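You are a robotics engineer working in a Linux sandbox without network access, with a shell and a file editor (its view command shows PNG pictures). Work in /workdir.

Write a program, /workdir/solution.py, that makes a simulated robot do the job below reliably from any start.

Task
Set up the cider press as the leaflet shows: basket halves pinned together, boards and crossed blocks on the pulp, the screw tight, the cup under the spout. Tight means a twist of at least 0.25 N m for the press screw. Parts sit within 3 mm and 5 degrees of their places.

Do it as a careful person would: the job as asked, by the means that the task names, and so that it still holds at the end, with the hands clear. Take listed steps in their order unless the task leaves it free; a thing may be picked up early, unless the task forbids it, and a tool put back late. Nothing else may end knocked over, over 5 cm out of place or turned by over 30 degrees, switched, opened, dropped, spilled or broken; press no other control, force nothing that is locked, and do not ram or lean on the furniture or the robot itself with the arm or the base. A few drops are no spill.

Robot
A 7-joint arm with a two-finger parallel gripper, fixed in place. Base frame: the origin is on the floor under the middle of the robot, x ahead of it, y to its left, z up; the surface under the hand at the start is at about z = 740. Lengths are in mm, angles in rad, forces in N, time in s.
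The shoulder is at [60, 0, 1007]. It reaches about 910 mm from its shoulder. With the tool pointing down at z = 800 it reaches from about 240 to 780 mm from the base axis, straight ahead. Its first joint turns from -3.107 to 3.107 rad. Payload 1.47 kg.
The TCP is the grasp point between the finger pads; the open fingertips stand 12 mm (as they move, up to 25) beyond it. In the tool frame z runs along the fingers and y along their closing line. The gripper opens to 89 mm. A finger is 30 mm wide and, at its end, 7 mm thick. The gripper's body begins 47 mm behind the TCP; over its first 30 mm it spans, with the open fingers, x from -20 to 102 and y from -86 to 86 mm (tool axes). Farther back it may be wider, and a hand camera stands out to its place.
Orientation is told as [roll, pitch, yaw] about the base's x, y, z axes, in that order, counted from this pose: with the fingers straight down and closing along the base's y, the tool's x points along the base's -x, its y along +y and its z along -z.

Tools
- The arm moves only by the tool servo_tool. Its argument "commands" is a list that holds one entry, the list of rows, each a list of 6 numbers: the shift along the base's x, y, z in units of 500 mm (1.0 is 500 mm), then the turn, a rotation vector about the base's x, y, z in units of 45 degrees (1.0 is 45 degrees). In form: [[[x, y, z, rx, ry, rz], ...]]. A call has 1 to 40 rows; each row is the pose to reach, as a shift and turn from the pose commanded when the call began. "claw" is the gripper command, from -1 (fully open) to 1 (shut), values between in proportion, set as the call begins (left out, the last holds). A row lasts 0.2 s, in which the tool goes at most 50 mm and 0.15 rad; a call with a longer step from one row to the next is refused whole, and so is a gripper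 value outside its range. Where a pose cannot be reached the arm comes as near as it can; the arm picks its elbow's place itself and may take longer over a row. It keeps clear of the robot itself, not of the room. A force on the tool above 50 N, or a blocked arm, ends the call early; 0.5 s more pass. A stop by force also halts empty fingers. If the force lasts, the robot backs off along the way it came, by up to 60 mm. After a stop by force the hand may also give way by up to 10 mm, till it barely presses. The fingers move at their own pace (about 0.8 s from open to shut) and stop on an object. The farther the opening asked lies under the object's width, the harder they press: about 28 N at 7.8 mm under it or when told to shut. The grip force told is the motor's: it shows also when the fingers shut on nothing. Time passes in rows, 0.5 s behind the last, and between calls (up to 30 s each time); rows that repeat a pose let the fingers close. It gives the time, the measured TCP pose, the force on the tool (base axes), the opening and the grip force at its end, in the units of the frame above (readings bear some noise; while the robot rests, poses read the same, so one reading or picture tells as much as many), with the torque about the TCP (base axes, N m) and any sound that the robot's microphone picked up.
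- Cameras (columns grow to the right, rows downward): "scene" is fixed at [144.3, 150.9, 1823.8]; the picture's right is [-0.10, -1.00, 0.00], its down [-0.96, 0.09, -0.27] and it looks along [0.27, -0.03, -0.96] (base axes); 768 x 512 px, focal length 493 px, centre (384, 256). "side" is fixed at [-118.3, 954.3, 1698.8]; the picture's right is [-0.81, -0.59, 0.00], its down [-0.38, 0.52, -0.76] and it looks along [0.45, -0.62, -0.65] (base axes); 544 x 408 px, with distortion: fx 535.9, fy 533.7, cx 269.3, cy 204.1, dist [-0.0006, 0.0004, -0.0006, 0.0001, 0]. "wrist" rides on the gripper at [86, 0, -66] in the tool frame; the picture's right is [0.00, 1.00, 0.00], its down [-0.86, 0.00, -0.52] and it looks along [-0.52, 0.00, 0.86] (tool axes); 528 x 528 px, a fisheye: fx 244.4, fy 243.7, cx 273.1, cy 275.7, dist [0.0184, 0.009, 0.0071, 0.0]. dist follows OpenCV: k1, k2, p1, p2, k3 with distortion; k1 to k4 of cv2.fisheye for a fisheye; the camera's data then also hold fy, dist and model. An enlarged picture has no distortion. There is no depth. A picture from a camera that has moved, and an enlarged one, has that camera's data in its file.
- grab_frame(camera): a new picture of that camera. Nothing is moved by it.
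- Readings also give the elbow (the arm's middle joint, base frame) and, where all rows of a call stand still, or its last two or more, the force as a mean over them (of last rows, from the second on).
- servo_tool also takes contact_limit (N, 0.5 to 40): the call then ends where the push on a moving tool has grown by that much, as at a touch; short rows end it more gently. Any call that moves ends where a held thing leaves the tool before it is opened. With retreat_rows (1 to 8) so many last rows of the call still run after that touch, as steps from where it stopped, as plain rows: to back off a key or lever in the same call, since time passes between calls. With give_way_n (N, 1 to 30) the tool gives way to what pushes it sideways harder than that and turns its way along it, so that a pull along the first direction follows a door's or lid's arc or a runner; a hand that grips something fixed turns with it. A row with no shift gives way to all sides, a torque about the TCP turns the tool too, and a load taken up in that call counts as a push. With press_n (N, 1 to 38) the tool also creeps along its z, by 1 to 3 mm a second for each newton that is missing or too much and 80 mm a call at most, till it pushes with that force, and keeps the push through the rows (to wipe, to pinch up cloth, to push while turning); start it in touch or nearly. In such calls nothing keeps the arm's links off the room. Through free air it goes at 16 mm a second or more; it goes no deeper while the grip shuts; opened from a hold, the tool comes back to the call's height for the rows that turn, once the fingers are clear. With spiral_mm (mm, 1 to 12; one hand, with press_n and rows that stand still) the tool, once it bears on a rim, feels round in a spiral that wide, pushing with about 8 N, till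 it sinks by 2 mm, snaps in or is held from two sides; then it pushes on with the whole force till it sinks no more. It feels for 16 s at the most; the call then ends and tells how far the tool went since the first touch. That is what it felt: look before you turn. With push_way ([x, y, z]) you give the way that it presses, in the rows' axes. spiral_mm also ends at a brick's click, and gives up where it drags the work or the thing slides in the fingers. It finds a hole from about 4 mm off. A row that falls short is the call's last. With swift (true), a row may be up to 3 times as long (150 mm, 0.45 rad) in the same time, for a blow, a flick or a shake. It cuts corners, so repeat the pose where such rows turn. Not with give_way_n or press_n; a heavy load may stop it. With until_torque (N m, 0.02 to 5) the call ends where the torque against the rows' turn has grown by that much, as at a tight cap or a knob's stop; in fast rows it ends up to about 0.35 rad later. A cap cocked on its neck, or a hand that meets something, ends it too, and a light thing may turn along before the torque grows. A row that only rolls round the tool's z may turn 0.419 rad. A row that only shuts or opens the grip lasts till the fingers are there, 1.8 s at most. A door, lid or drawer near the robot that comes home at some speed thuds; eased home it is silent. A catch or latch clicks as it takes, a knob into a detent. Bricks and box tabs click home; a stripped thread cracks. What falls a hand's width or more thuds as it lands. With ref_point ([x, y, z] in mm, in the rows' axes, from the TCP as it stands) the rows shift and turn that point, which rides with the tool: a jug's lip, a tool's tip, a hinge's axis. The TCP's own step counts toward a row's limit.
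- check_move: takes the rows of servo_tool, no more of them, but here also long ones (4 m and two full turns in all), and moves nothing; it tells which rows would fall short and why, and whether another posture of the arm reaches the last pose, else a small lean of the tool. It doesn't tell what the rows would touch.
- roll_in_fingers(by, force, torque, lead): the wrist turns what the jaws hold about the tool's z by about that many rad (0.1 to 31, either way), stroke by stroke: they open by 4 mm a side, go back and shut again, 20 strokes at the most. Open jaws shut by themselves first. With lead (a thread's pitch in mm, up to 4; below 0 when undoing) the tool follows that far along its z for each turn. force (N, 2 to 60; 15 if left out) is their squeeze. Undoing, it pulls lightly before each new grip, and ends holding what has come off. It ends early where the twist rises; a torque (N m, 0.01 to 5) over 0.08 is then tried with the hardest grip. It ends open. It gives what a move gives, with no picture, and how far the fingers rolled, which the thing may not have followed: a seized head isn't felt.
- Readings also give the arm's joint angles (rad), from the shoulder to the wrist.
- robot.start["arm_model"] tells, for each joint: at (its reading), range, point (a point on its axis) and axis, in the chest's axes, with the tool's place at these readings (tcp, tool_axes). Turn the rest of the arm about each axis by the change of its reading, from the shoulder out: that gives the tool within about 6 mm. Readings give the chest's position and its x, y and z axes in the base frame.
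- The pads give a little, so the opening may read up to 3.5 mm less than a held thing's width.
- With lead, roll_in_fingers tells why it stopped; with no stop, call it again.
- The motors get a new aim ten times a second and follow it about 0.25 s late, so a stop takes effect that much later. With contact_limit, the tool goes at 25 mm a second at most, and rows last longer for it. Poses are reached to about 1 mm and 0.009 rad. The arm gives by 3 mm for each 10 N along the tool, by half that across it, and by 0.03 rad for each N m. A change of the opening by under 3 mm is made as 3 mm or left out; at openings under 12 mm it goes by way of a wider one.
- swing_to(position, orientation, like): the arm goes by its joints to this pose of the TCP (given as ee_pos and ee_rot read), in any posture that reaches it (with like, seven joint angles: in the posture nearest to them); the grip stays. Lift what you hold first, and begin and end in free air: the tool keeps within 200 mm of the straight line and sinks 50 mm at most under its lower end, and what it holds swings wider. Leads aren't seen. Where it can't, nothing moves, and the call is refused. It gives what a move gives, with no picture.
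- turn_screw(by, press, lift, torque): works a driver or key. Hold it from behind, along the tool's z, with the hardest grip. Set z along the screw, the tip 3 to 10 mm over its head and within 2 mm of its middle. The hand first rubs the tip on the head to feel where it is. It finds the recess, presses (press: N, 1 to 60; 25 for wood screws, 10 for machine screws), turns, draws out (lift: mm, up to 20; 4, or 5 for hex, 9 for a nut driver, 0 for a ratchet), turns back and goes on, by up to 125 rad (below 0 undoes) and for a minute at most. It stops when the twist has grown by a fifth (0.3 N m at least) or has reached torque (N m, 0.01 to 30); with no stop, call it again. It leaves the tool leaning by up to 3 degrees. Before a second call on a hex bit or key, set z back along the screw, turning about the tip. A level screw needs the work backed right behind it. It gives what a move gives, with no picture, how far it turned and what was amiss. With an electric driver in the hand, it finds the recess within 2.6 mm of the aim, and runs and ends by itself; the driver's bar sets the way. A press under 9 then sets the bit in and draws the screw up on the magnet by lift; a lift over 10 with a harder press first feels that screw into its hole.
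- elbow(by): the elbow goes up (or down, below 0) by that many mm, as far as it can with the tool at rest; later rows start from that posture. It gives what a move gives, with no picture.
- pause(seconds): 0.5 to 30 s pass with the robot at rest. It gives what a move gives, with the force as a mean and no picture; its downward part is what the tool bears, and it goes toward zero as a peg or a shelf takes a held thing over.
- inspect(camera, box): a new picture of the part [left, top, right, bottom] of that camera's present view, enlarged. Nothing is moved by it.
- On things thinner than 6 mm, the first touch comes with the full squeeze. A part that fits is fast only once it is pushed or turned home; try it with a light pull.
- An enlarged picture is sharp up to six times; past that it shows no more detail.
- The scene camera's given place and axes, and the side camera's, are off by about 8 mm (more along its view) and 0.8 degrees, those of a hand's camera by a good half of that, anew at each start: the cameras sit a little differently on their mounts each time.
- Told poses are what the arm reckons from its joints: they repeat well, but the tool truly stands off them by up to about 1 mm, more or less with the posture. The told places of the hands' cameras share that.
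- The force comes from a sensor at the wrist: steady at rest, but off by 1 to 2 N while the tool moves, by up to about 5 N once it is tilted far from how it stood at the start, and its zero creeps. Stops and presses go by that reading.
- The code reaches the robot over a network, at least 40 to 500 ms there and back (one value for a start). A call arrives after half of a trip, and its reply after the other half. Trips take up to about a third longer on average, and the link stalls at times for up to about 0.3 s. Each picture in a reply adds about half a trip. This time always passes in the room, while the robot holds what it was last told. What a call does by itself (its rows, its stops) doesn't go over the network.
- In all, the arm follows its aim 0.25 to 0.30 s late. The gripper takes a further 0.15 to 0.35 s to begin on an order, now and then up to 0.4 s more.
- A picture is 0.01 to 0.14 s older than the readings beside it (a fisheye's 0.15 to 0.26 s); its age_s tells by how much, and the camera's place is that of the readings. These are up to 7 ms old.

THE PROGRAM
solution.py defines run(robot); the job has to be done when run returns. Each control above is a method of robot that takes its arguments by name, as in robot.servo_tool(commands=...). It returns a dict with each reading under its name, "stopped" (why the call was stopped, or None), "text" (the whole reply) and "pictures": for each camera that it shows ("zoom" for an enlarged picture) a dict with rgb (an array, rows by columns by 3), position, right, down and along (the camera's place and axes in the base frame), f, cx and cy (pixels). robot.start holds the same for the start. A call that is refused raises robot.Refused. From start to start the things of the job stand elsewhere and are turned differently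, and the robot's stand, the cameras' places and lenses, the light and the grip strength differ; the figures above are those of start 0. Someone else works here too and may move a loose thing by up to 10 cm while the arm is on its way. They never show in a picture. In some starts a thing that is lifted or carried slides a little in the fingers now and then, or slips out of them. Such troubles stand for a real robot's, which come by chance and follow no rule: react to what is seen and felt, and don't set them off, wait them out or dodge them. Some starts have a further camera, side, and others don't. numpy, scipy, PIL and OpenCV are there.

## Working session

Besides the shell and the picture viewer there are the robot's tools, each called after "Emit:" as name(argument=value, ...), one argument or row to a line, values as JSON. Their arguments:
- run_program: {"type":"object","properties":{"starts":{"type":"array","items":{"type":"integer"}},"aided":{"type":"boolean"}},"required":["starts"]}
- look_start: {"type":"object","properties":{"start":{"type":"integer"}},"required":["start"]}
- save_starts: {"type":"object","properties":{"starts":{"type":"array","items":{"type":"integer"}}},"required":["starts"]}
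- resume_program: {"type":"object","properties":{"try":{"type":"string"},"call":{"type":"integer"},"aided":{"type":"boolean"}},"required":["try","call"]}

Start 0 reads:
time: 0.0
ee_pos: [441.9, -239.5, 1073.0]
ee_rot: [0.0, 0.0, 0.0]
ft_force: [0.0, 0.0, 0.0]
wrist_torque: [0.0, 0.0, 0.0]
finger_gap: 88.8
finger_force: 0.2
joint angles: [-0.604, -0.096, 0.042, 1.843, 0.003, 1.395, 2.578]
elbow: [81.1, -12.1, 1304.2]
chest position: [-0.1, 0.0, 1006.9]
chest axes: [[1.0, 0.0, 0.0], [0.0, 1.0, 0.0], [0.0, 0.0, 1.0]]
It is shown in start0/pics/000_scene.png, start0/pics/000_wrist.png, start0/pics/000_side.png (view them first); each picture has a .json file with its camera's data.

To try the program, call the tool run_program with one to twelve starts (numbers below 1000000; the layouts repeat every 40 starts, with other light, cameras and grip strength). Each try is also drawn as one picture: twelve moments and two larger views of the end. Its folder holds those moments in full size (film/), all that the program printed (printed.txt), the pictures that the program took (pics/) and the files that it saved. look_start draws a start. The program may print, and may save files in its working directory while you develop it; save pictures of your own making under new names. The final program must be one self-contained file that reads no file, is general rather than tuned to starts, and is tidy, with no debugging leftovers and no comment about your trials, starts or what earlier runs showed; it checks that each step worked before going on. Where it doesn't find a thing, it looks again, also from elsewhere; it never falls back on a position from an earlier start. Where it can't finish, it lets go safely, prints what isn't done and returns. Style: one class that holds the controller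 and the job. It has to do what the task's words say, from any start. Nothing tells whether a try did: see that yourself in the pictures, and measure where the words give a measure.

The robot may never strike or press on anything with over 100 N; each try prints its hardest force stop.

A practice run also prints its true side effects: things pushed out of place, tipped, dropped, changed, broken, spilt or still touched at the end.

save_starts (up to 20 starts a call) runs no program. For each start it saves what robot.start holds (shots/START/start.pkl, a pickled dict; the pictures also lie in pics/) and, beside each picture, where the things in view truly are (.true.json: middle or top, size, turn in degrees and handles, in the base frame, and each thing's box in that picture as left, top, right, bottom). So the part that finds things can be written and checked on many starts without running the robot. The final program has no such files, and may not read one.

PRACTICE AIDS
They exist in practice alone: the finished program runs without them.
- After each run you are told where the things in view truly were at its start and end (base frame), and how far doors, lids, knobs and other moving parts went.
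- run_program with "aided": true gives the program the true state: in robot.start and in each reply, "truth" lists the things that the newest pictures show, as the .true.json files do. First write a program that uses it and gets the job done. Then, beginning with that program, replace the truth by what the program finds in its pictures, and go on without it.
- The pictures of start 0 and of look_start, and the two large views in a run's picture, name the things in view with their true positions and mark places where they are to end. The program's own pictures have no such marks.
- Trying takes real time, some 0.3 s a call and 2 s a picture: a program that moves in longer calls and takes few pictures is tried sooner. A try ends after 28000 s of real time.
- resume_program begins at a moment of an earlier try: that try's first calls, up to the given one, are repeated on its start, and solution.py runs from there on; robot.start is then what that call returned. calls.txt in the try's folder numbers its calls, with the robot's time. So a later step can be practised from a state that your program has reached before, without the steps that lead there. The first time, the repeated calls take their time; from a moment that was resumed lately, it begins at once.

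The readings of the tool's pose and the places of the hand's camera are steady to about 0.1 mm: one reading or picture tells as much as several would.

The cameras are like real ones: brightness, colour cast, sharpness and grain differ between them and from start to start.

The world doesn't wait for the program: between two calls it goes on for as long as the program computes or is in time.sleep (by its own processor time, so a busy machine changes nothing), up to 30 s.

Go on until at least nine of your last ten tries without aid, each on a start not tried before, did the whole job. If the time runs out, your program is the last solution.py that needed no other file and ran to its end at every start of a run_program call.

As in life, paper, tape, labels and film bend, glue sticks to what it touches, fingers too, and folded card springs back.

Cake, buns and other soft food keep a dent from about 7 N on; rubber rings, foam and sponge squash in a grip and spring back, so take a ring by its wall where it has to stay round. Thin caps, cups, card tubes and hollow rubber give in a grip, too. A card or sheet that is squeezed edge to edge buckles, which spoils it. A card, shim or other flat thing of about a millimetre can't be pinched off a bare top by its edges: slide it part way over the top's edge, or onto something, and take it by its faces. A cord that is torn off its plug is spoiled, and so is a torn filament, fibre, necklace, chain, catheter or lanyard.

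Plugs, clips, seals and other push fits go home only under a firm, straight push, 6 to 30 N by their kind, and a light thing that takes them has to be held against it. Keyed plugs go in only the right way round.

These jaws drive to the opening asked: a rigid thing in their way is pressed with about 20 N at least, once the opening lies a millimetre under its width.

```bash
cd /workdir; ls -laR . | head -50; for f in start0/pics/*.json; do echo $f; cat $f; echo; done
```

```text
.:
total 16
drwxr-xr-x  4 agent agent 4096 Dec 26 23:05 .
drwxr-xr-x 22 root  root  4096 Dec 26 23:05 ..
drwxr-xr-x  2 agent agent 4096 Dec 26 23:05 pics
drwxr-xr-x  3 agent agent 4096 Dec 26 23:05 start0

./pics:
total 8
drwxr-xr-x 2 agent agent 4096 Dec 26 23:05 .
drwxr-xr-x 4 agent agent 4096 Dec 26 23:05 ..

./start0:
total 12
drwxr-xr-x 3 agent agent 4096 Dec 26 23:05 .
drwxr-xr-x 4 agent agent 4096 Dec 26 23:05 ..
drwxr-xr-x 2 agent agent 4096 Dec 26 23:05 pics

./start0/pics:
total 1368
drwxr-xr-x 2 agent agent   4096 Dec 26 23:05 .
drwxr-xr-x 3 agent agent   4096 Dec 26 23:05 ..
-rw-r--r-- 1 agent agent    196 Jan  1  1970 000_scene.json
-rw-r--r-- 1 agent agent 631939 Jan  1  1970 000_scene.png
-rw-r--r-- 1 agent agent    276 Jan  1  1970 000_side.json
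-rw-r--r-- 1 agent agent 327864 Jan  1  1970 000_side.png
-rw-r--r-- 1 agent agent    265 Jan  1  1970 000_wrist.json
-rw-r--r-- 1 agent agent 413394 Jan  1  1970 000_wrist.png
start0/pics/000_scene.json
{"position": [144.3, 150.9, 1823.8], "right": [-0.0964, -0.9953, 0.0], "down": [-0.9575, 0.0928, -0.2731], "along": [0.2719, -0.0263, -0.962], "f": 493.0, "cx": 384.0, "cy": 256.0, "age_s": 0.121}
start0/pics/000_side.json
{"position": [-118.3, 954.3, 1698.8], "right": [-0.8079, -0.5893, 0.0], "down": [-0.3804, 0.5215, -0.7638], "along": [0.4501, -0.617, -0.6455], "f": 535.9, "cx": 269.3, "cy": 204.1, "fy": 533.7, "dist": [-0.0006, 0.0004, -0.0006, 0.0001, 0], "model": "radial", "age_s": 0.069}
start0/pics/000_wrist.json
{"position": [355.1, -239.9, 1140.1], "right": [-0.0003, 1.0, 0.0001], "down": [0.8573, 0.0002, 0.5147], "along": [0.5147, 0.0003, -0.8573], "f": 244.4, "cx": 273.1, "cy": 275.7, "fy": 243.7, "dist": [0.0184, 0.009, 0.0071, 0.0], "model": "fisheye", "age_s": 0.217}
```

View /workdir/start0/pics/000_scene.png

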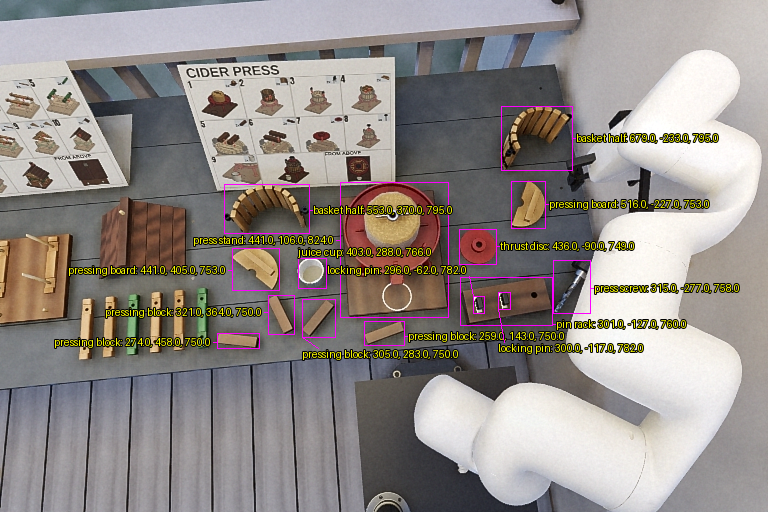

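View /workdir/start0/pics/000_wrist.png

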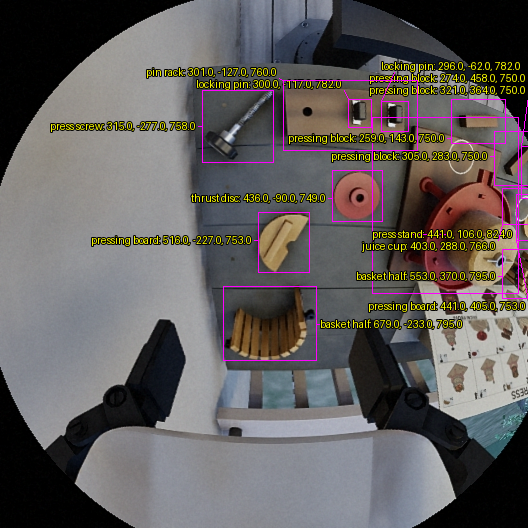

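View /workdir/start0/pics/000_side.png

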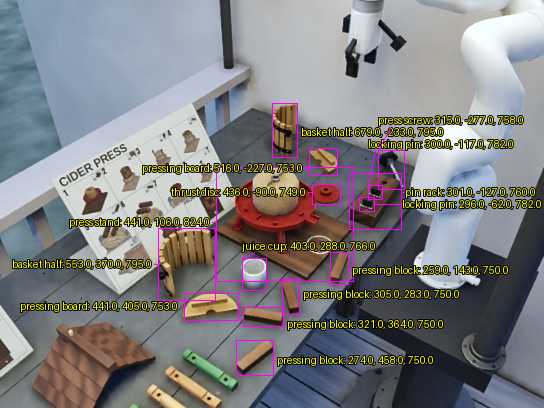

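Emit:
save_starts(
  starts=[0,1,2,3,4,5,6,7,8,9,10,11,12,13,14,15,16,17,18,19],
)

```text
shots/0: start.pkl, pics/000_scene.true.json, pics/000_wrist.true.json, pics/000_side.true.json
shots/1: start.pkl, pics/000_scene.true.json, pics/000_wrist.true.json, pics/000_side.true.json
shots/2: start.pkl, pics/000_scene.true.json, pics/000_wrist.true.json, pics/000_side.true.json
shots/3: start.pkl, pics/000_scene.true.json, pics/000_wrist.true.json, pics/000_side.true.json
shots/4: start.pkl, pics/000_scene.true.json, pics/000_wrist.true.json, pics/000_side.true.json
shots/5: start.pkl, pics/000_scene.true.json, pics/000_wrist.true.json, pics/000_side.true.json
shots/6: start.pkl, pics/000_scene.true.json, pics/000_wrist.true.json, pics/000_side.true.json
shots/7: start.pkl, pics/000_scene.true.json, pics/000_wrist.true.json, pics/000_side.true.json
shots/8: start.pkl, pics/000_scene.true.json, pics/000_wrist.true.json, pics/000_side.true.json
shots/9: start.pkl, pics/000_scene.true.json, pics/000_wrist.true.json, pics/000_side.true.json
shots/10: start.pkl, pics/000_scene.true.json, pics/000_wrist.true.json, pics/000_side.true.json
shots/11: start.pkl, pics/000_scene.true.json, pics/000_wrist.true.json, pics/000_side.true.json
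shots/12: start.pkl, pics/000_scene.true.json, pics/000_wrist.true.json, pics/000_side.true.json
shots/13: start.pkl, pics/000_scene.true.json, pics/000_wrist.true.json, pics/000_side.true.json
shots/14: start.pkl, pics/000_scene.true.json, pics/000_wrist.true.json, pics/000_side.true.json
shots/15: start.pkl, pics/000_scene.true.json, pics/000_wrist.true.json, pics/000_side.true.json
shots/16: start.pkl, pics/000_scene.true.json, pics/000_wrist.true.json, pics/000_side.true.json
shots/17: start.pkl, pics/000_scene.true.json, pics/000_wrist.true.json, pics/000_side.true.json
shots/18: start.pkl, pics/000_scene.true.json, pics/000_wrist.true.json, pics/000_side.true.json
shots/19: start.pkl, pics/000_scene.true.json, pics/000_wrist.true.json, pics/000_side.true.json
```

```bash
cd /workdir; nproc; free -g; python3 -V; python3 -c "
import numpy, scipy, cv2, PIL; print(numpy.__version__, scipy.__version__, cv2.__version__, PIL.__version__)"; pip list 2>/dev/null; which gcc g++ cc
```

```text
2
               total        used        free      shared  buff/cache   available
Mem:               3           0           3           0           0           3
Swap:              0           0           0
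Python 3.13.15
2.3.5 1.16.1 4.12.0 12.3.0which: no gcc in (/usr/local/sbin:/usr/local/bin:/usr/sbin:/usr/bin:/sbin:/bin)
which: no g++ in (/usr/local/sbin:/usr/local/bin:/usr/sbin:/usr/bin:/sbin:/bin)
which: no cc in (/usr/local/sbin:/usr/local/bin:/usr/sbin:/usr/bin:/sbin:/bin)
```

Emit:
save_starts(
  starts=[20,21,22,23,24,25,26,27,28,29,30,31,32,33,34,35,36,37,38,39],
)

```text
shots/20: start.pkl, pics/000_scene.true.json, pics/000_wrist.true.json, pics/000_side.true.json
shots/21: start.pkl, pics/000_scene.true.json, pics/000_wrist.true.json, pics/000_side.true.json
shots/22: start.pkl, pics/000_scene.true.json, pics/000_wrist.true.json, pics/000_side.true.json
shots/23: start.pkl, pics/000_scene.true.json, pics/000_wrist.true.json, pics/000_side.true.json
shots/24: start.pkl, pics/000_scene.true.json, pics/000_wrist.true.json, pics/000_side.true.json
shots/25: start.pkl, pics/000_scene.true.json, pics/000_wrist.true.json, pics/000_side.true.json
shots/26: start.pkl, pics/000_scene.true.json, pics/000_wrist.true.json, pics/000_side.true.json
shots/27: start.pkl, pics/000_scene.true.json, pics/000_wrist.true.json, pics/000_side.true.json
shots/28: start.pkl, pics/000_scene.true.json, pics/000_wrist.true.json, pics/000_side.true.json
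shots/29: start.pkl, pics/000_scene.true.json, pics/000_wrist.true.json, pics/000_side.true.json
shots/30: start.pkl, pics/000_scene.true.json, pics/000_wrist.true.json, pics/000_side.true.json
shots/31: start.pkl, pics/000_scene.true.json, pics/000_wrist.true.json, pics/000_side.true.json
shots/32: start.pkl, pics/000_scene.true.json, pics/000_wrist.true.json, pics/000_side.true.json
shots/33: start.pkl, pics/000_scene.true.json, pics/000_wrist.true.json, pics/000_side.true.json
shots/34: start.pkl, pics/000_scene.true.json, pics/000_wrist.true.json, pics/000_side.true.json
shots/35: start.pkl, pics/000_scene.true.json, pics/000_wrist.true.json, pics/000_side.true.json
shots/36: start.pkl, pics/000_scene.true.json, pics/000_wrist.true.json, pics/000_side.true.json
shots/37: start.pkl, pics/000_scene.true.json, pics/000_wrist.true.json, pics/000_side.true.json
shots/38: start.pkl, pics/000_scene.true.json, pics/000_wrist.true.json, pics/000_side.true.json
shots/39: start.pkl, pics/000_scene.true.json, pics/000_wrist.true.json, pics/000_side.true.json
```

```bash
cd /workdir; ls -R shots/0; cat shots/0/pics/000_scene.true.json; echo; python3 -c "
import pickle
d=pickle.load(open('shots/0/start.pkl','rb'))
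for k,v in d.items():
    if k=='pictures':
        for c,p in v.items(): print(c,{a:(b if a!='rgb' else b.shape) for a,b in p.items()})
    else: print(k,v)
"
```

```text
shots/0:
pics
start.pkl

shots/0/pics:
000_scene.json
000_scene.png
000_scene.true.json
000_side.json
000_side.png
000_side.true.json
000_wrist.json
000_wrist.png
000_wrist.true.json
{"time_s": 0.0, "things": [{"name": "press stand", "centre": [441.0, 106.0, 824.0], "size": [220.0, 280.0, 169.0], "yaw": -90.0, "tilt": 0, "foot_top_z": [740.0, 909.0], "box": [340, 182, 448, 317]}, {"name": "basket half", "centre": [553.0, 370.0, 795.0], "size": [180.0, 71.0, 110.0], "yaw": -90.0, "tilt": 0, "foot_top_z": [740.0, 850.0], "box": [224, 184, 309, 233]}, {"name": "pressing board", "centre": [441.0, 405.0, 753.0], "size": [120.0, 58.0, 26.0], "yaw": -133.0, "tilt": 0, "foot_top_z": [740.0, 766.0], "box": [232, 248, 279, 290]}, {"name": "basket half", "centre": [679.0, -233.0, 795.0], "size": [180.0, 71.0, 110.0], "yaw": -64.0, "tilt": 0, "foot_top_z": [740.0, 850.0], "box": [501, 106, 572, 170]}, {"name": "pressing board", "centre": [516.0, -227.0, 753.0], "size": [120.0, 58.0, 26.0], "yaw": 152.0, "tilt": 0, "foot_top_z": [740.0, 766.0], "box": [511, 181, 545, 228]}, {"name": "pressing block", "centre": [259.0, 143.0, 750.0], "size": [22.0, 84.0, 20.0], "yaw": -165.0, "tilt": 0, "foot_top_z": [740.0, 760.0], "box": [364, 321, 404, 345]}, {"name": "pressing block", "centre": [305.0, 283.0, 750.0], "size": [22.0, 84.0, 20.0], "yaw": -133.0, "tilt": 0, "foot_top_z": [740.0, 760.0], "box": [302, 299, 335, 337]}, {"name": "pressing block", "centre": [321.0, 364.0, 750.0], "size": [22.0, 84.0, 20.0], "yaw": -67.0, "tilt": 0, "foot_top_z": [740.0, 760.0], "box": [268, 295, 294, 334]}, {"name": "pressing block", "centre":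 [274.0, 458.0, 750.0], "size": [22.0, 84.0, 20.0], "yaw": -12.0, "tilt": 0, "foot_top_z": [740.0, 760.0], "box": [217, 333, 259, 348]}, {"name": "thrust disc", "centre": [436.0, -90.0, 749.0], "size": [84.0, 84.0, 18.0], "yaw": -27.0, "tilt": 0, "foot_top_z": [740.0, 758.0], "box": [459, 229, 496, 264]}, {"name": "locking pin", "centre": [296.0, -62.0, 782.0], "size": [12.0, 36.0, 56.0], "yaw": -86.0, "tilt": 0, "foot_top_z": [754.0, 810.0], "box": [473, 296, 484, 313]}, {"name": "locking pin", "centre": [300.0, -117.0, 782.0], "size": [12.0, 36.0, 56.0], "yaw": -86.0, "tilt": 0, "foot_top_z": [754.0, 810.0], "box": [498, 292, 510, 309]}, {"name": "juice cup", "centre": [403.0, 288.0, 766.0], "size": [56.0, 55.0, 52.0], "yaw": -169.0, "tilt": 0, "foot_top_z": [740.0, 792.0], "box": [298, 258, 326, 288]}, {"name": "press screw", "centre": [315.0, -277.0, 758.0], "size": [54.0, 54.0, 123.0], "yaw": 84.0, "tilt": 78, "foot_top_z": [713.0, 803.0], "box": [553, 260, 590, 313]}, {"name": "pin rack", "centre": [301.0, -127.0, 760.0], "size": [180.0, 70.0, 40.0], "yaw": -86.0, "tilt": 0, "foot_top_z": [740.0, 780.0], "box": [460, 277, 552, 325]}]}
stopped None
text time: 0.0
ee_pos: [441.9, -239.5, 1073.0]
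ee_rot: [0.0, 0.0, 0.0]
ft_force: [0.0, 0.0, 0.0]
wrist_torque: [0.0, 0.0, 0.0]
finger_gap: 88.8
finger_force: 0.2
joint angles: [-0.604, -0.096, 0.042, 1.843, 0.003, 1.395, 2.578]
elbow: [81.1, -12.1, 1304.2]
chest position: [-0.1, 0.0, 1006.9]
chest axes: [[1.0, 0.0, 0.0], [0.0, 1.0, 0.0], [0.0, 0.0, 1.0]]
time 0.0
ee_pos [441.9, -239.5, 1073.0]
ee_rot [0.0, 0.0, 0.0]
ft_force [0.0, 0.0, 0.0]
wrist_torque [0.0, 0.0, 0.0]
finger_gap 88.8
finger_force 0.2
joint angles [-0.604, -0.096, 0.042, 1.843, 0.003, 1.395, 2.578]
elbow [81.1, -12.1, 1304.2]
chest position [-0.1, 0.0, 1006.9]
chest axes [[1.0, 0.0, 0.0], [0.0, 1.0, 0.0], [0.0, 0.0, 1.0]]
scene {'position': array([ 144.3,  150.9, 1823.8]), 'right': array([-0.0964, -0.9953,  0.    ]), 'down': array([-0.9575,  0.0928, -0.2731]), 'along': array([ 0.2719, -0.0263, -0.962 ]), 'f': 493.0, 'cx': 384.0, 'cy': 256.0, 'age_s': 0.121, 'rgb': (512, 768, 3)}
wrist {'position': array([ 355.1, -239.9, 1140.1]), 'right': array([-3.e-04,  1.e+00,  1.e-04]), 'down': array([8.573e-01, 2.000e-04, 5.147e-01]), 'along': array([ 5.147e-01,  3.000e-04, -8.573e-01]), 'f': 244.4, 'cx': 273.1, 'cy': 275.7, 'fy': 243.7, 'dist': array([0.0184, 0.009 , 0.0071, 0.    ]), 'model': 'fisheye', 'age_s': 0.217, 'rgb': (528, 528, 3)}
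side {'position': array([-118.3,  954.3, 1698.8]), 'right': array([-0.8079, -0.5893,  0.    ]), 'down': array([-0.3804,  0.5215, -0.7638]), 'along': array([ 0.4501, -0.617 , -0.6455]), 'f': 535.9, 'cx': 269.3, 'cy': 204.1, 'fy': 533.7, 'dist': array([-0.0006,  0.0004, -0.0006,  0.0001,  0.    ]), 'model': 'radial', 'age_s': 0.069, 'rgb': (408, 544, 3)}
arm_model {'at': [-0.60476, -0.09617, 0.04224, 1.84324, 0.00384, 1.39522, 2.57855], 'range': [[-3.05433, 3.05433], [-2.02458, 2.05949], [-3.05433, 3.05433], [-0.05236, 3.15905], [-3.05433, 3.05433], [-1.65806, 3.10669], [-3.05433, 3.05433]], 'point': [[60.0, 0.0, 0.0], [60.0, 0.0, 0.0], [36.9, 16.0, 291.6], [81.1, -11.9, 296.7], [377.8, -199.0, 312.9], [377.8, -199.0, 312.9], [442.0, -239.5, 215.8]], 'axis': [[0.0, 0.0, 1.0], [0.5685, 0.8227, 0.0], [-0.079, 0.0546, 0.9954], [0.5335, 0.8458, -0.004], [0.8323, -0.5258, -0.1755], [0.534, 0.8455, -0.0003], [-0.0008, 0.0002, -1.0]], 'slides': [False, False, False, False, False, False, False], 'tcp': [441.9, -239.5, 66.0], 'tool_axes': [[-1.0, 0.0004, 0.0008], [0.0004, 1.0, 0.0002], [-0.0008, 0.0002, -1.0]]}
```

```bash
cd /workdir; mkdir -p dev; cat > dev/montage.py <<'E'
import sys,cv2,numpy as np
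def montage(files,out,cols,scale=1.0,crop=None,label=True):
    ims=[]
    for f in files:
        im=cv2.imread(f) if isinstance(f,str) else f
        if crop: im=im[crop[1]:crop[3],crop[0]:crop[2]]
        im=cv2.resize(im,None,fx=scale,fy=scale,interpolation=cv2.INTER_AREA if scale<1 else cv2.INTER_CUBIC)
        if label and isinstance(f,str): cv2.putText(im,f[-28:],(3,14),0,0.45,(0,255,255),1)
        ims.append(im)
    h=max(i.shape[0] for i in ims);w=max(i.shape[1] for i in ims)
    rows=(len(ims)+cols-1)//cols
    M=np.zeros((rows*h,cols*w,3),np.uint8)
    for k,i in enumerate(ims): M[k//cols*h:k//cols*h+i.shape[0],k%cols*w:k%cols*w+i.shape[1]]=i
    cv2.imwrite(out,M)
if __name__=='__main__':
    montage(sys.argv[4:],sys.argv[1],int(sys.argv[2]),float(sys.argv[3]))
E
python3 dev/montage.py /tmp/m1.png 2 1 shots/{0,1,2,3,4,5}/pics/000_scene.png
python3 dev/montage.py /tmp/m2.png 2 1 shots/{6,7,8,9,10,11}/pics/000_scene.png
cat > solution.py <<'E'
import numpy as np
def run(robot):
    print([m for m in dir(robot) if not m.startswith('_')])
    for box in ([175,55,400,195],[175,60,260,125],[235,60,320,125],[290,60,375,125],[320,60,405,125],[190,110,275,165],[240,110,325,165],[310,110,395,165],[200,145,280,195],[260,145,340,195],[320,145,400,195],[335,175,455,320],[455,220,595,330],[495,100,580,230],[215,180,340,350]):
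        r=robot.inspect(camera='scene',box=box)
        print(r['text'], {k:(v if k!='rgb' else v.shape) for k,v in r['pictures']['zoom'].items()})
    for box in ([30,100,230,290],[210,160,350,290],[150,220,300,380],[260,95,410,240]):
        r=robot.inspect(camera='side',box=box)
E
```

```text
(no output)
```

Emit:
run_program(
  starts=[0],
  aided=true,
)

```text
start 0: the program ran to its end; ended at 6 s after 19 calls; force stops 0; side effects: none; picture: runs/003_start0/film.png
truly, at the start (base frame, mm): press stand middle [441.0, 106.0, 824.0], turned -90.0 degrees; basket half middle [553.0, 370.0, 795.0], turned -90.0 degrees; pressing board middle [441.0, 405.0, 753.0], turned -133.0 degrees; basket half middle [679.0, -233.0, 795.0], turned -64.0 degrees; pressing board middle [516.0, -227.0, 753.0], turned 152.0 degrees; pressing block middle [259.0, 143.0, 750.0], turned -165.0 degrees; pressing block middle [305.0, 283.0, 750.0], turned -133.0 degrees; pressing block middle [321.0, 364.0, 750.0], turned -67.0 degrees; pressing block middle [274.0, 458.0, 750.0], turned -12.0 degrees; thrust disc middle [436.0, -90.0, 749.0], turned -27.0 degrees; locking pin middle [296.0, -62.0, 782.0], turned -86.0 degrees; locking pin middle [300.0, -117.0, 782.0], turned -86.0 degrees; juice cup middle [403.0, 288.0, 766.0], turned -169.0 degrees; press screw middle [315.0, -277.0, 758.0], turned 84.0 degrees; pin rack middle [301.0, -127.0, 760.0], turned -86.0 degrees
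truly, at the end (base frame, mm): press stand middle [441.0, 106.0, 824.0], turned -90.0 degrees; basket half middle [553.0, 370.0, 795.0], turned -90.0 degrees; pressing board middle [441.0, 405.0, 753.0], turned -133.0 degrees; basket half middle [679.0, -233.0, 795.0], turned -64.0 degrees; pressing board middle [516.0, -227.0, 753.0], turned 152.0 degrees; pressing block middle [259.0, 143.0, 750.0], turned -165.0 degrees; pressing block middle [305.0, 283.0, 750.0], turned -133.0 degrees; pressing block middle [321.0, 364.0, 750.0], turned -67.0 degrees; pressing block middle [274.0, 458.0, 750.0], turned -12.0 degrees; thrust disc middle [436.0, -90.0, 749.0], turned -27.0 degrees; locking pin middle [296.0, -62.0, 782.0], turned -86.0 degrees; locking pin middle [300.0, -117.0, 782.0], turned -86.0 degrees; juice cup middle [403.0, 288.0, 766.0], turned -169.0 degrees; press screw middle [315.0, -277.0, 758.0], turned 84.0 degrees; pin rack middle [301.0, -127.0, 760.0], turned -86.0 degrees
.3, 'cx': 1301.1, 'cy': 1326.7, 'age_s': 0.099, 'rgb': (512, 768, 3)}
9.04 times; it has an f, cx and cy of its own {'position': array([ 144.3,  150.9, 1823.8]), 'right': array([-0.0964, -0.9953,  0.    ]), 'down': array([-0.9575,  0.0928, -0.2731]), 'along': array([ 0.2719, -0.0263, -0.962 ]), 'f': 4454.3, 'cx': 668.6, 'cy': 1326.7, 'age_s': 0.066, 'rgb': (512, 768, 3)}
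9.60 times; it has an f, cx and cy of its own {'position': array([ 144.3,  150.9, 1823.8]), 'right': array([-0.0964, -0.9953,  0.    ]), 'down': array([-0.9575,  0.0928, -0.2731]), 'along': array([ 0.2719, -0.0263, -0.962 ]), 'f': 4732.7, 'cx': 1766.4, 'cy': 1081.6, 'age_s': 0.09, 'rgb': (512, 768, 3)}
9.60 times; it has an f, cx and cy of its own {'position': array([ 144.3,  150.9, 1823.8]), 'right': array([-0.0964, -0.9953,  0.    ]), 'down': array([-0.9575,  0.0928, -0.2731]), 'along': array([ 0.2719, -0.0263, -0.962 ]), 'f': 4732.7, 'cx': 1190.4, 'cy': 1081.6, 'age_s': 0.123, 'rgb': (512, 768, 3)}
9.60 times; it has an f, cx and cy of its own {'position': array([ 144.3,  150.9, 1823.8]), 'right': array([-0.0964, -0.9953,  0.    ]), 'down': array([-0.9575,  0.0928, -0.2731]), 'along': array([ 0.2719, -0.0263, -0.962 ]), 'f': 4732.7, 'cx': 614.4, 'cy': 1081.6, 'age_s': 0.08, 'rgb': (512, 768, 3)}
3.53 times; it has an f, cx and cy of its own {'position': array([ 144.3,  150.9, 1823.8]), 'right': array([-0.0964, -0.9953,  0.    ]), 'down': array([-0.9575,  0.0928, -0.2731]), 'along': array([ 0.2719, -0.0263, -0.962 ]), 'f': 1740.8, 'cx': 345.2, 'cy': 286.0, 'age_s': 0.114, 'rgb': (512, 768, 3)}
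4.65 times; it has an f, cx and cy of its own {'position': array([ 144.3,  150.9, 1823.8]), 'right': array([-0.0964, -0.9953,  0.    ]), 'down': array([-0.9575,  0.0928, -0.2731]), 'along': array([ 0.2719, -0.0263, -0.962 ]), 'f': 2294.6, 'cx': -272.3, 'cy': 167.6, 'age_s': 0.071, 'rgb': (512, 768, 3)}
3.94 times; it has an f, cx and cy of its own {'position': array([ 144.3,  150.9, 1823.8]), 'right': array([-0.0964, -0.9953,  0.    ]), 'down': array([-0.9575,  0.0928, -0.2731]), 'along': array([ 0.2719, -0.0263, -0.962 ]), 'f': 1941.6, 'cx': -220.6, 'cy': 614.4, 'age_s': 0.114, 'rgb': (512, 768, 3)}
3.01 times; it has an f, cx and cy of its own {'position': array([ 144.3,  150.9, 1823.8]), 'right': array([-0.0964, -0.9953,  0.    ]), 'down': array([-0.9575,  0.0928, -0.2731]), 'along': array([ 0.2719, -0.0263, -0.962 ]), 'f': 1484.8, 'cx': 704.8, 'cy': 228.9, 'age_s': 0.071, 'rgb': (512, 768, 3)}
```

View /tmp/m1.png

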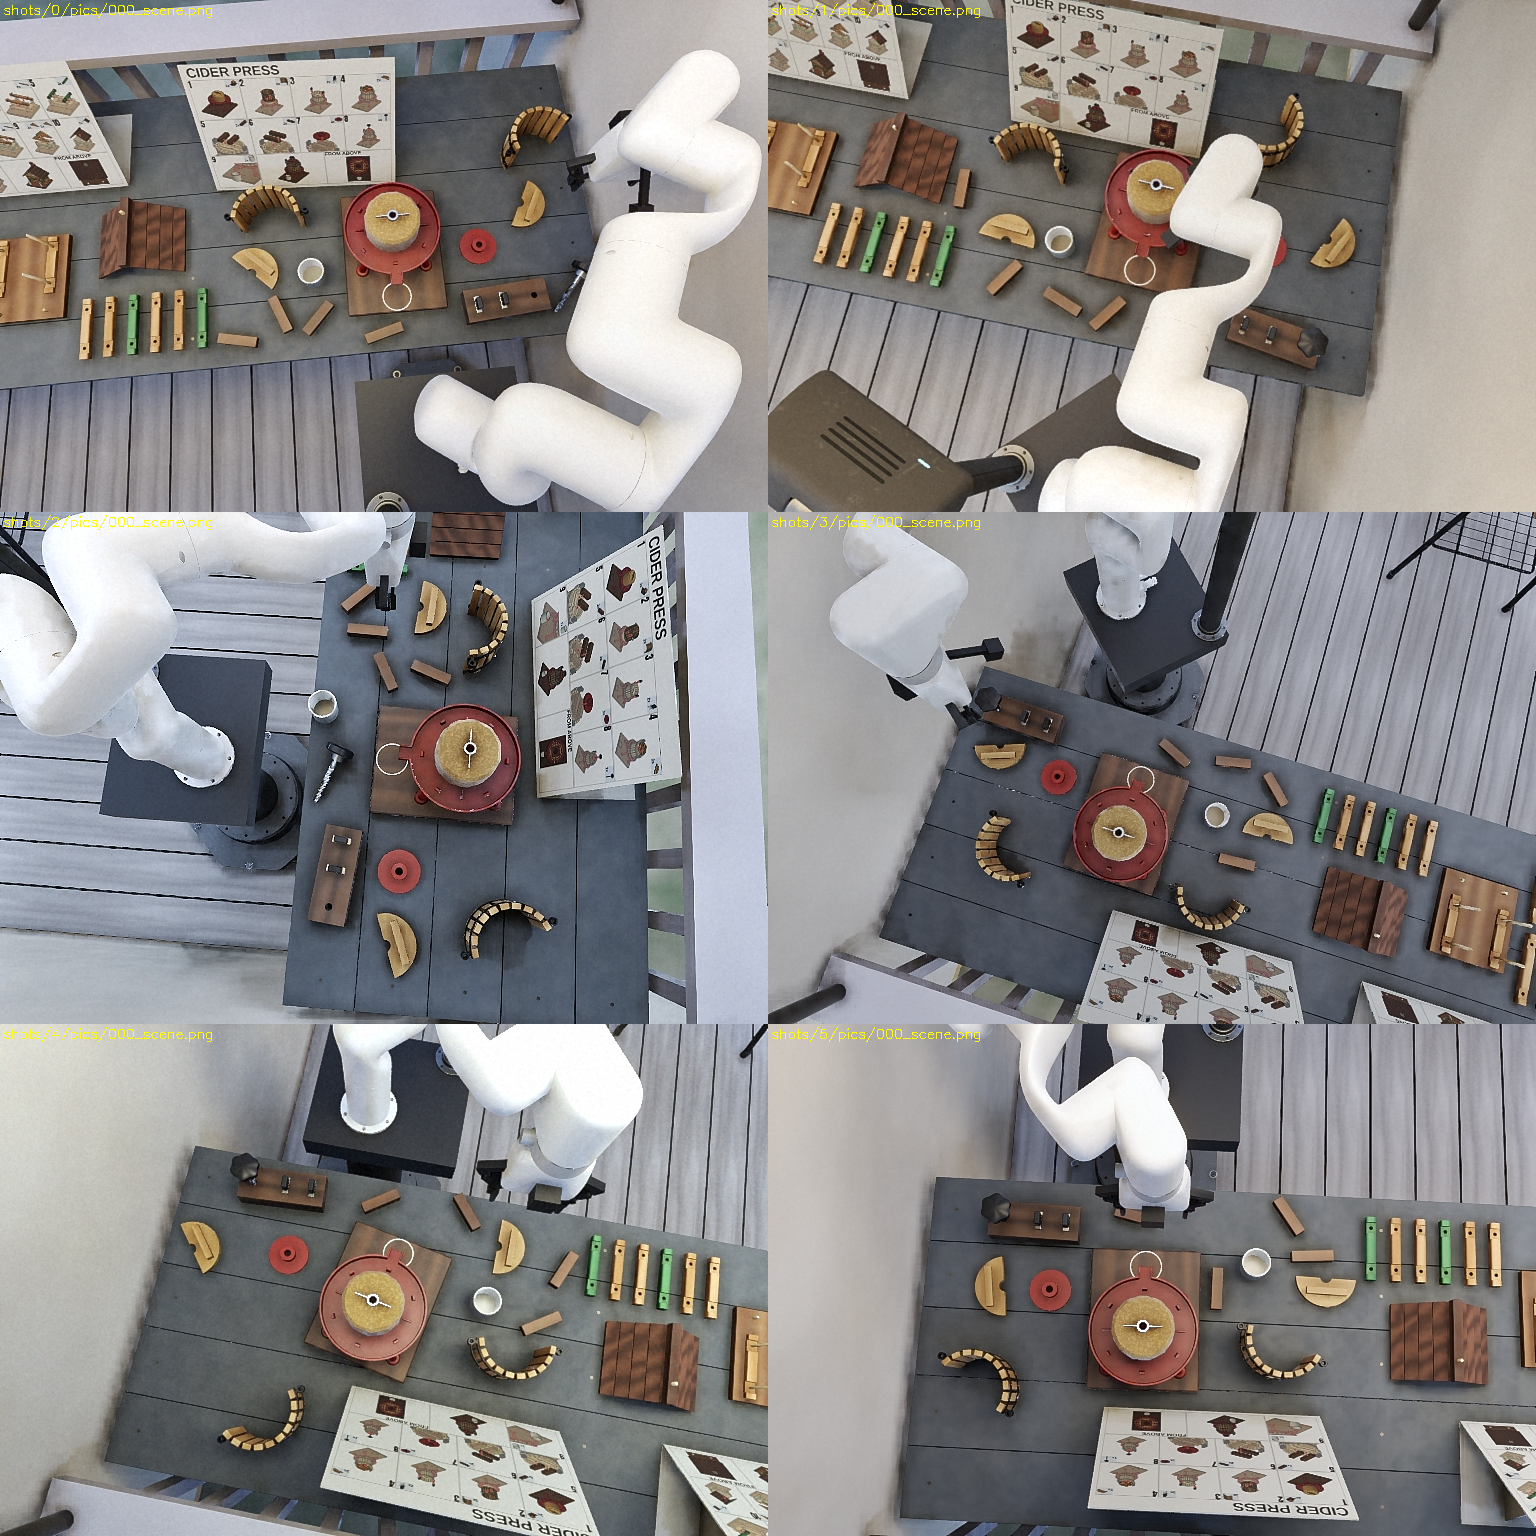

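```bash
cd /workdir; ls runs/003_start0 runs/003_start0/pics; head -c 600 runs/003_start0/printed.txt; cat runs/003_start0/calls.txt | head -5
```

```text
runs/003_start0:
calls.txt
film
film.png
pics
printed.txt
solution.py

runs/003_start0/pics:
000_scene.json
000_scene.png
000_side.json
000_side.png
000_wrist.json
000_wrist.png
001_zoom.json
001_zoom.png
002_zoom.json
002_zoom.png
003_zoom.json
003_zoom.png
004_zoom.json
004_zoom.png
005_zoom.json
005_zoom.png
006_zoom.json
006_zoom.png
007_zoom.json
007_zoom.png
008_zoom.json
008_zoom.png
009_zoom.json
009_zoom.png
010_zoom.json
010_zoom.png
011_zoom.json
011_zoom.png
012_zoom.json
012_zoom.png
013_zoom.json
013_zoom.png
014_zoom.json
014_zoom.png
015_zoom.json
015_zoom.png
016_zoom.json
016_zoom.png
017_zoom.json
017_zoom.png
018_zoom.json
018_zoom.png
020_zoom.json
020_zoom.png
['Refused', 'start']
3.41 times; it has an f, cx and cy of its own {'position': array([ 144.3,  150.9, 1823.8]), 'right': array([-0.0964, -0.9953,  0.    ]), 'down': array([-0.9575,  0.0928, -0.2731]), 'along': array([ 0.2719, -0.0263, -0.962 ]), 'f': 1682.7, 'cx': 713.4, 'cy': 703.1, 'age_s': 0.098, 'rgb': (512, 768, 3)}
7.88 times; it has an f, cx and cy of its own {'position': array([ 144.3,  150.9, 1823.8]), 'right': array([-0.0964, -0.9953,  0.    ]), 'down': array([-0.9575,  0.0928, -0.2731]), 'along': array([ 0.2719, -0.0263, -0.962 ]), 'f': 3883.2, 'cx': 1695.5, 'cy': 1543.9, 'age_s': 1 0.1 s inspect
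2 0.4 s inspect
3 0.7 s inspect
4 1.0 s inspect
5 1.3 s inspect
```

View /workdir/runs/003_start0/film.png

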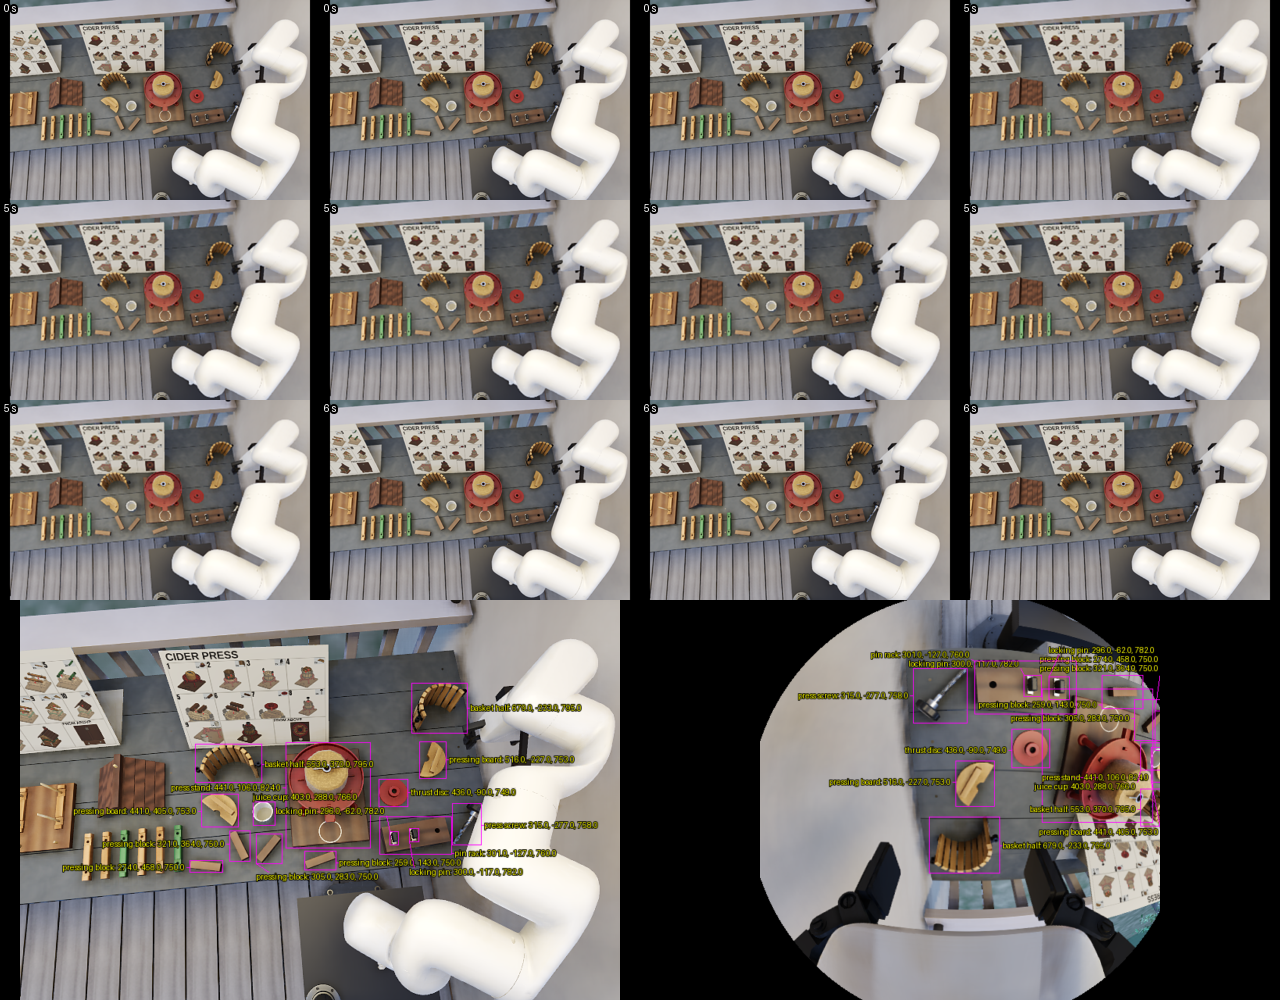

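```bash
cd /workdir; python3 dev/montage.py /tmp/m1.png 2 1 runs/003_start0/pics/00{2,3,4,5,6,7}_zoom.png;  python3 dev/montage.py /tmp/m2.png 2 1 runs/003_start0/pics/0{08,09,10,11,12,13}_zoom.png
```

```text
(no output)
```

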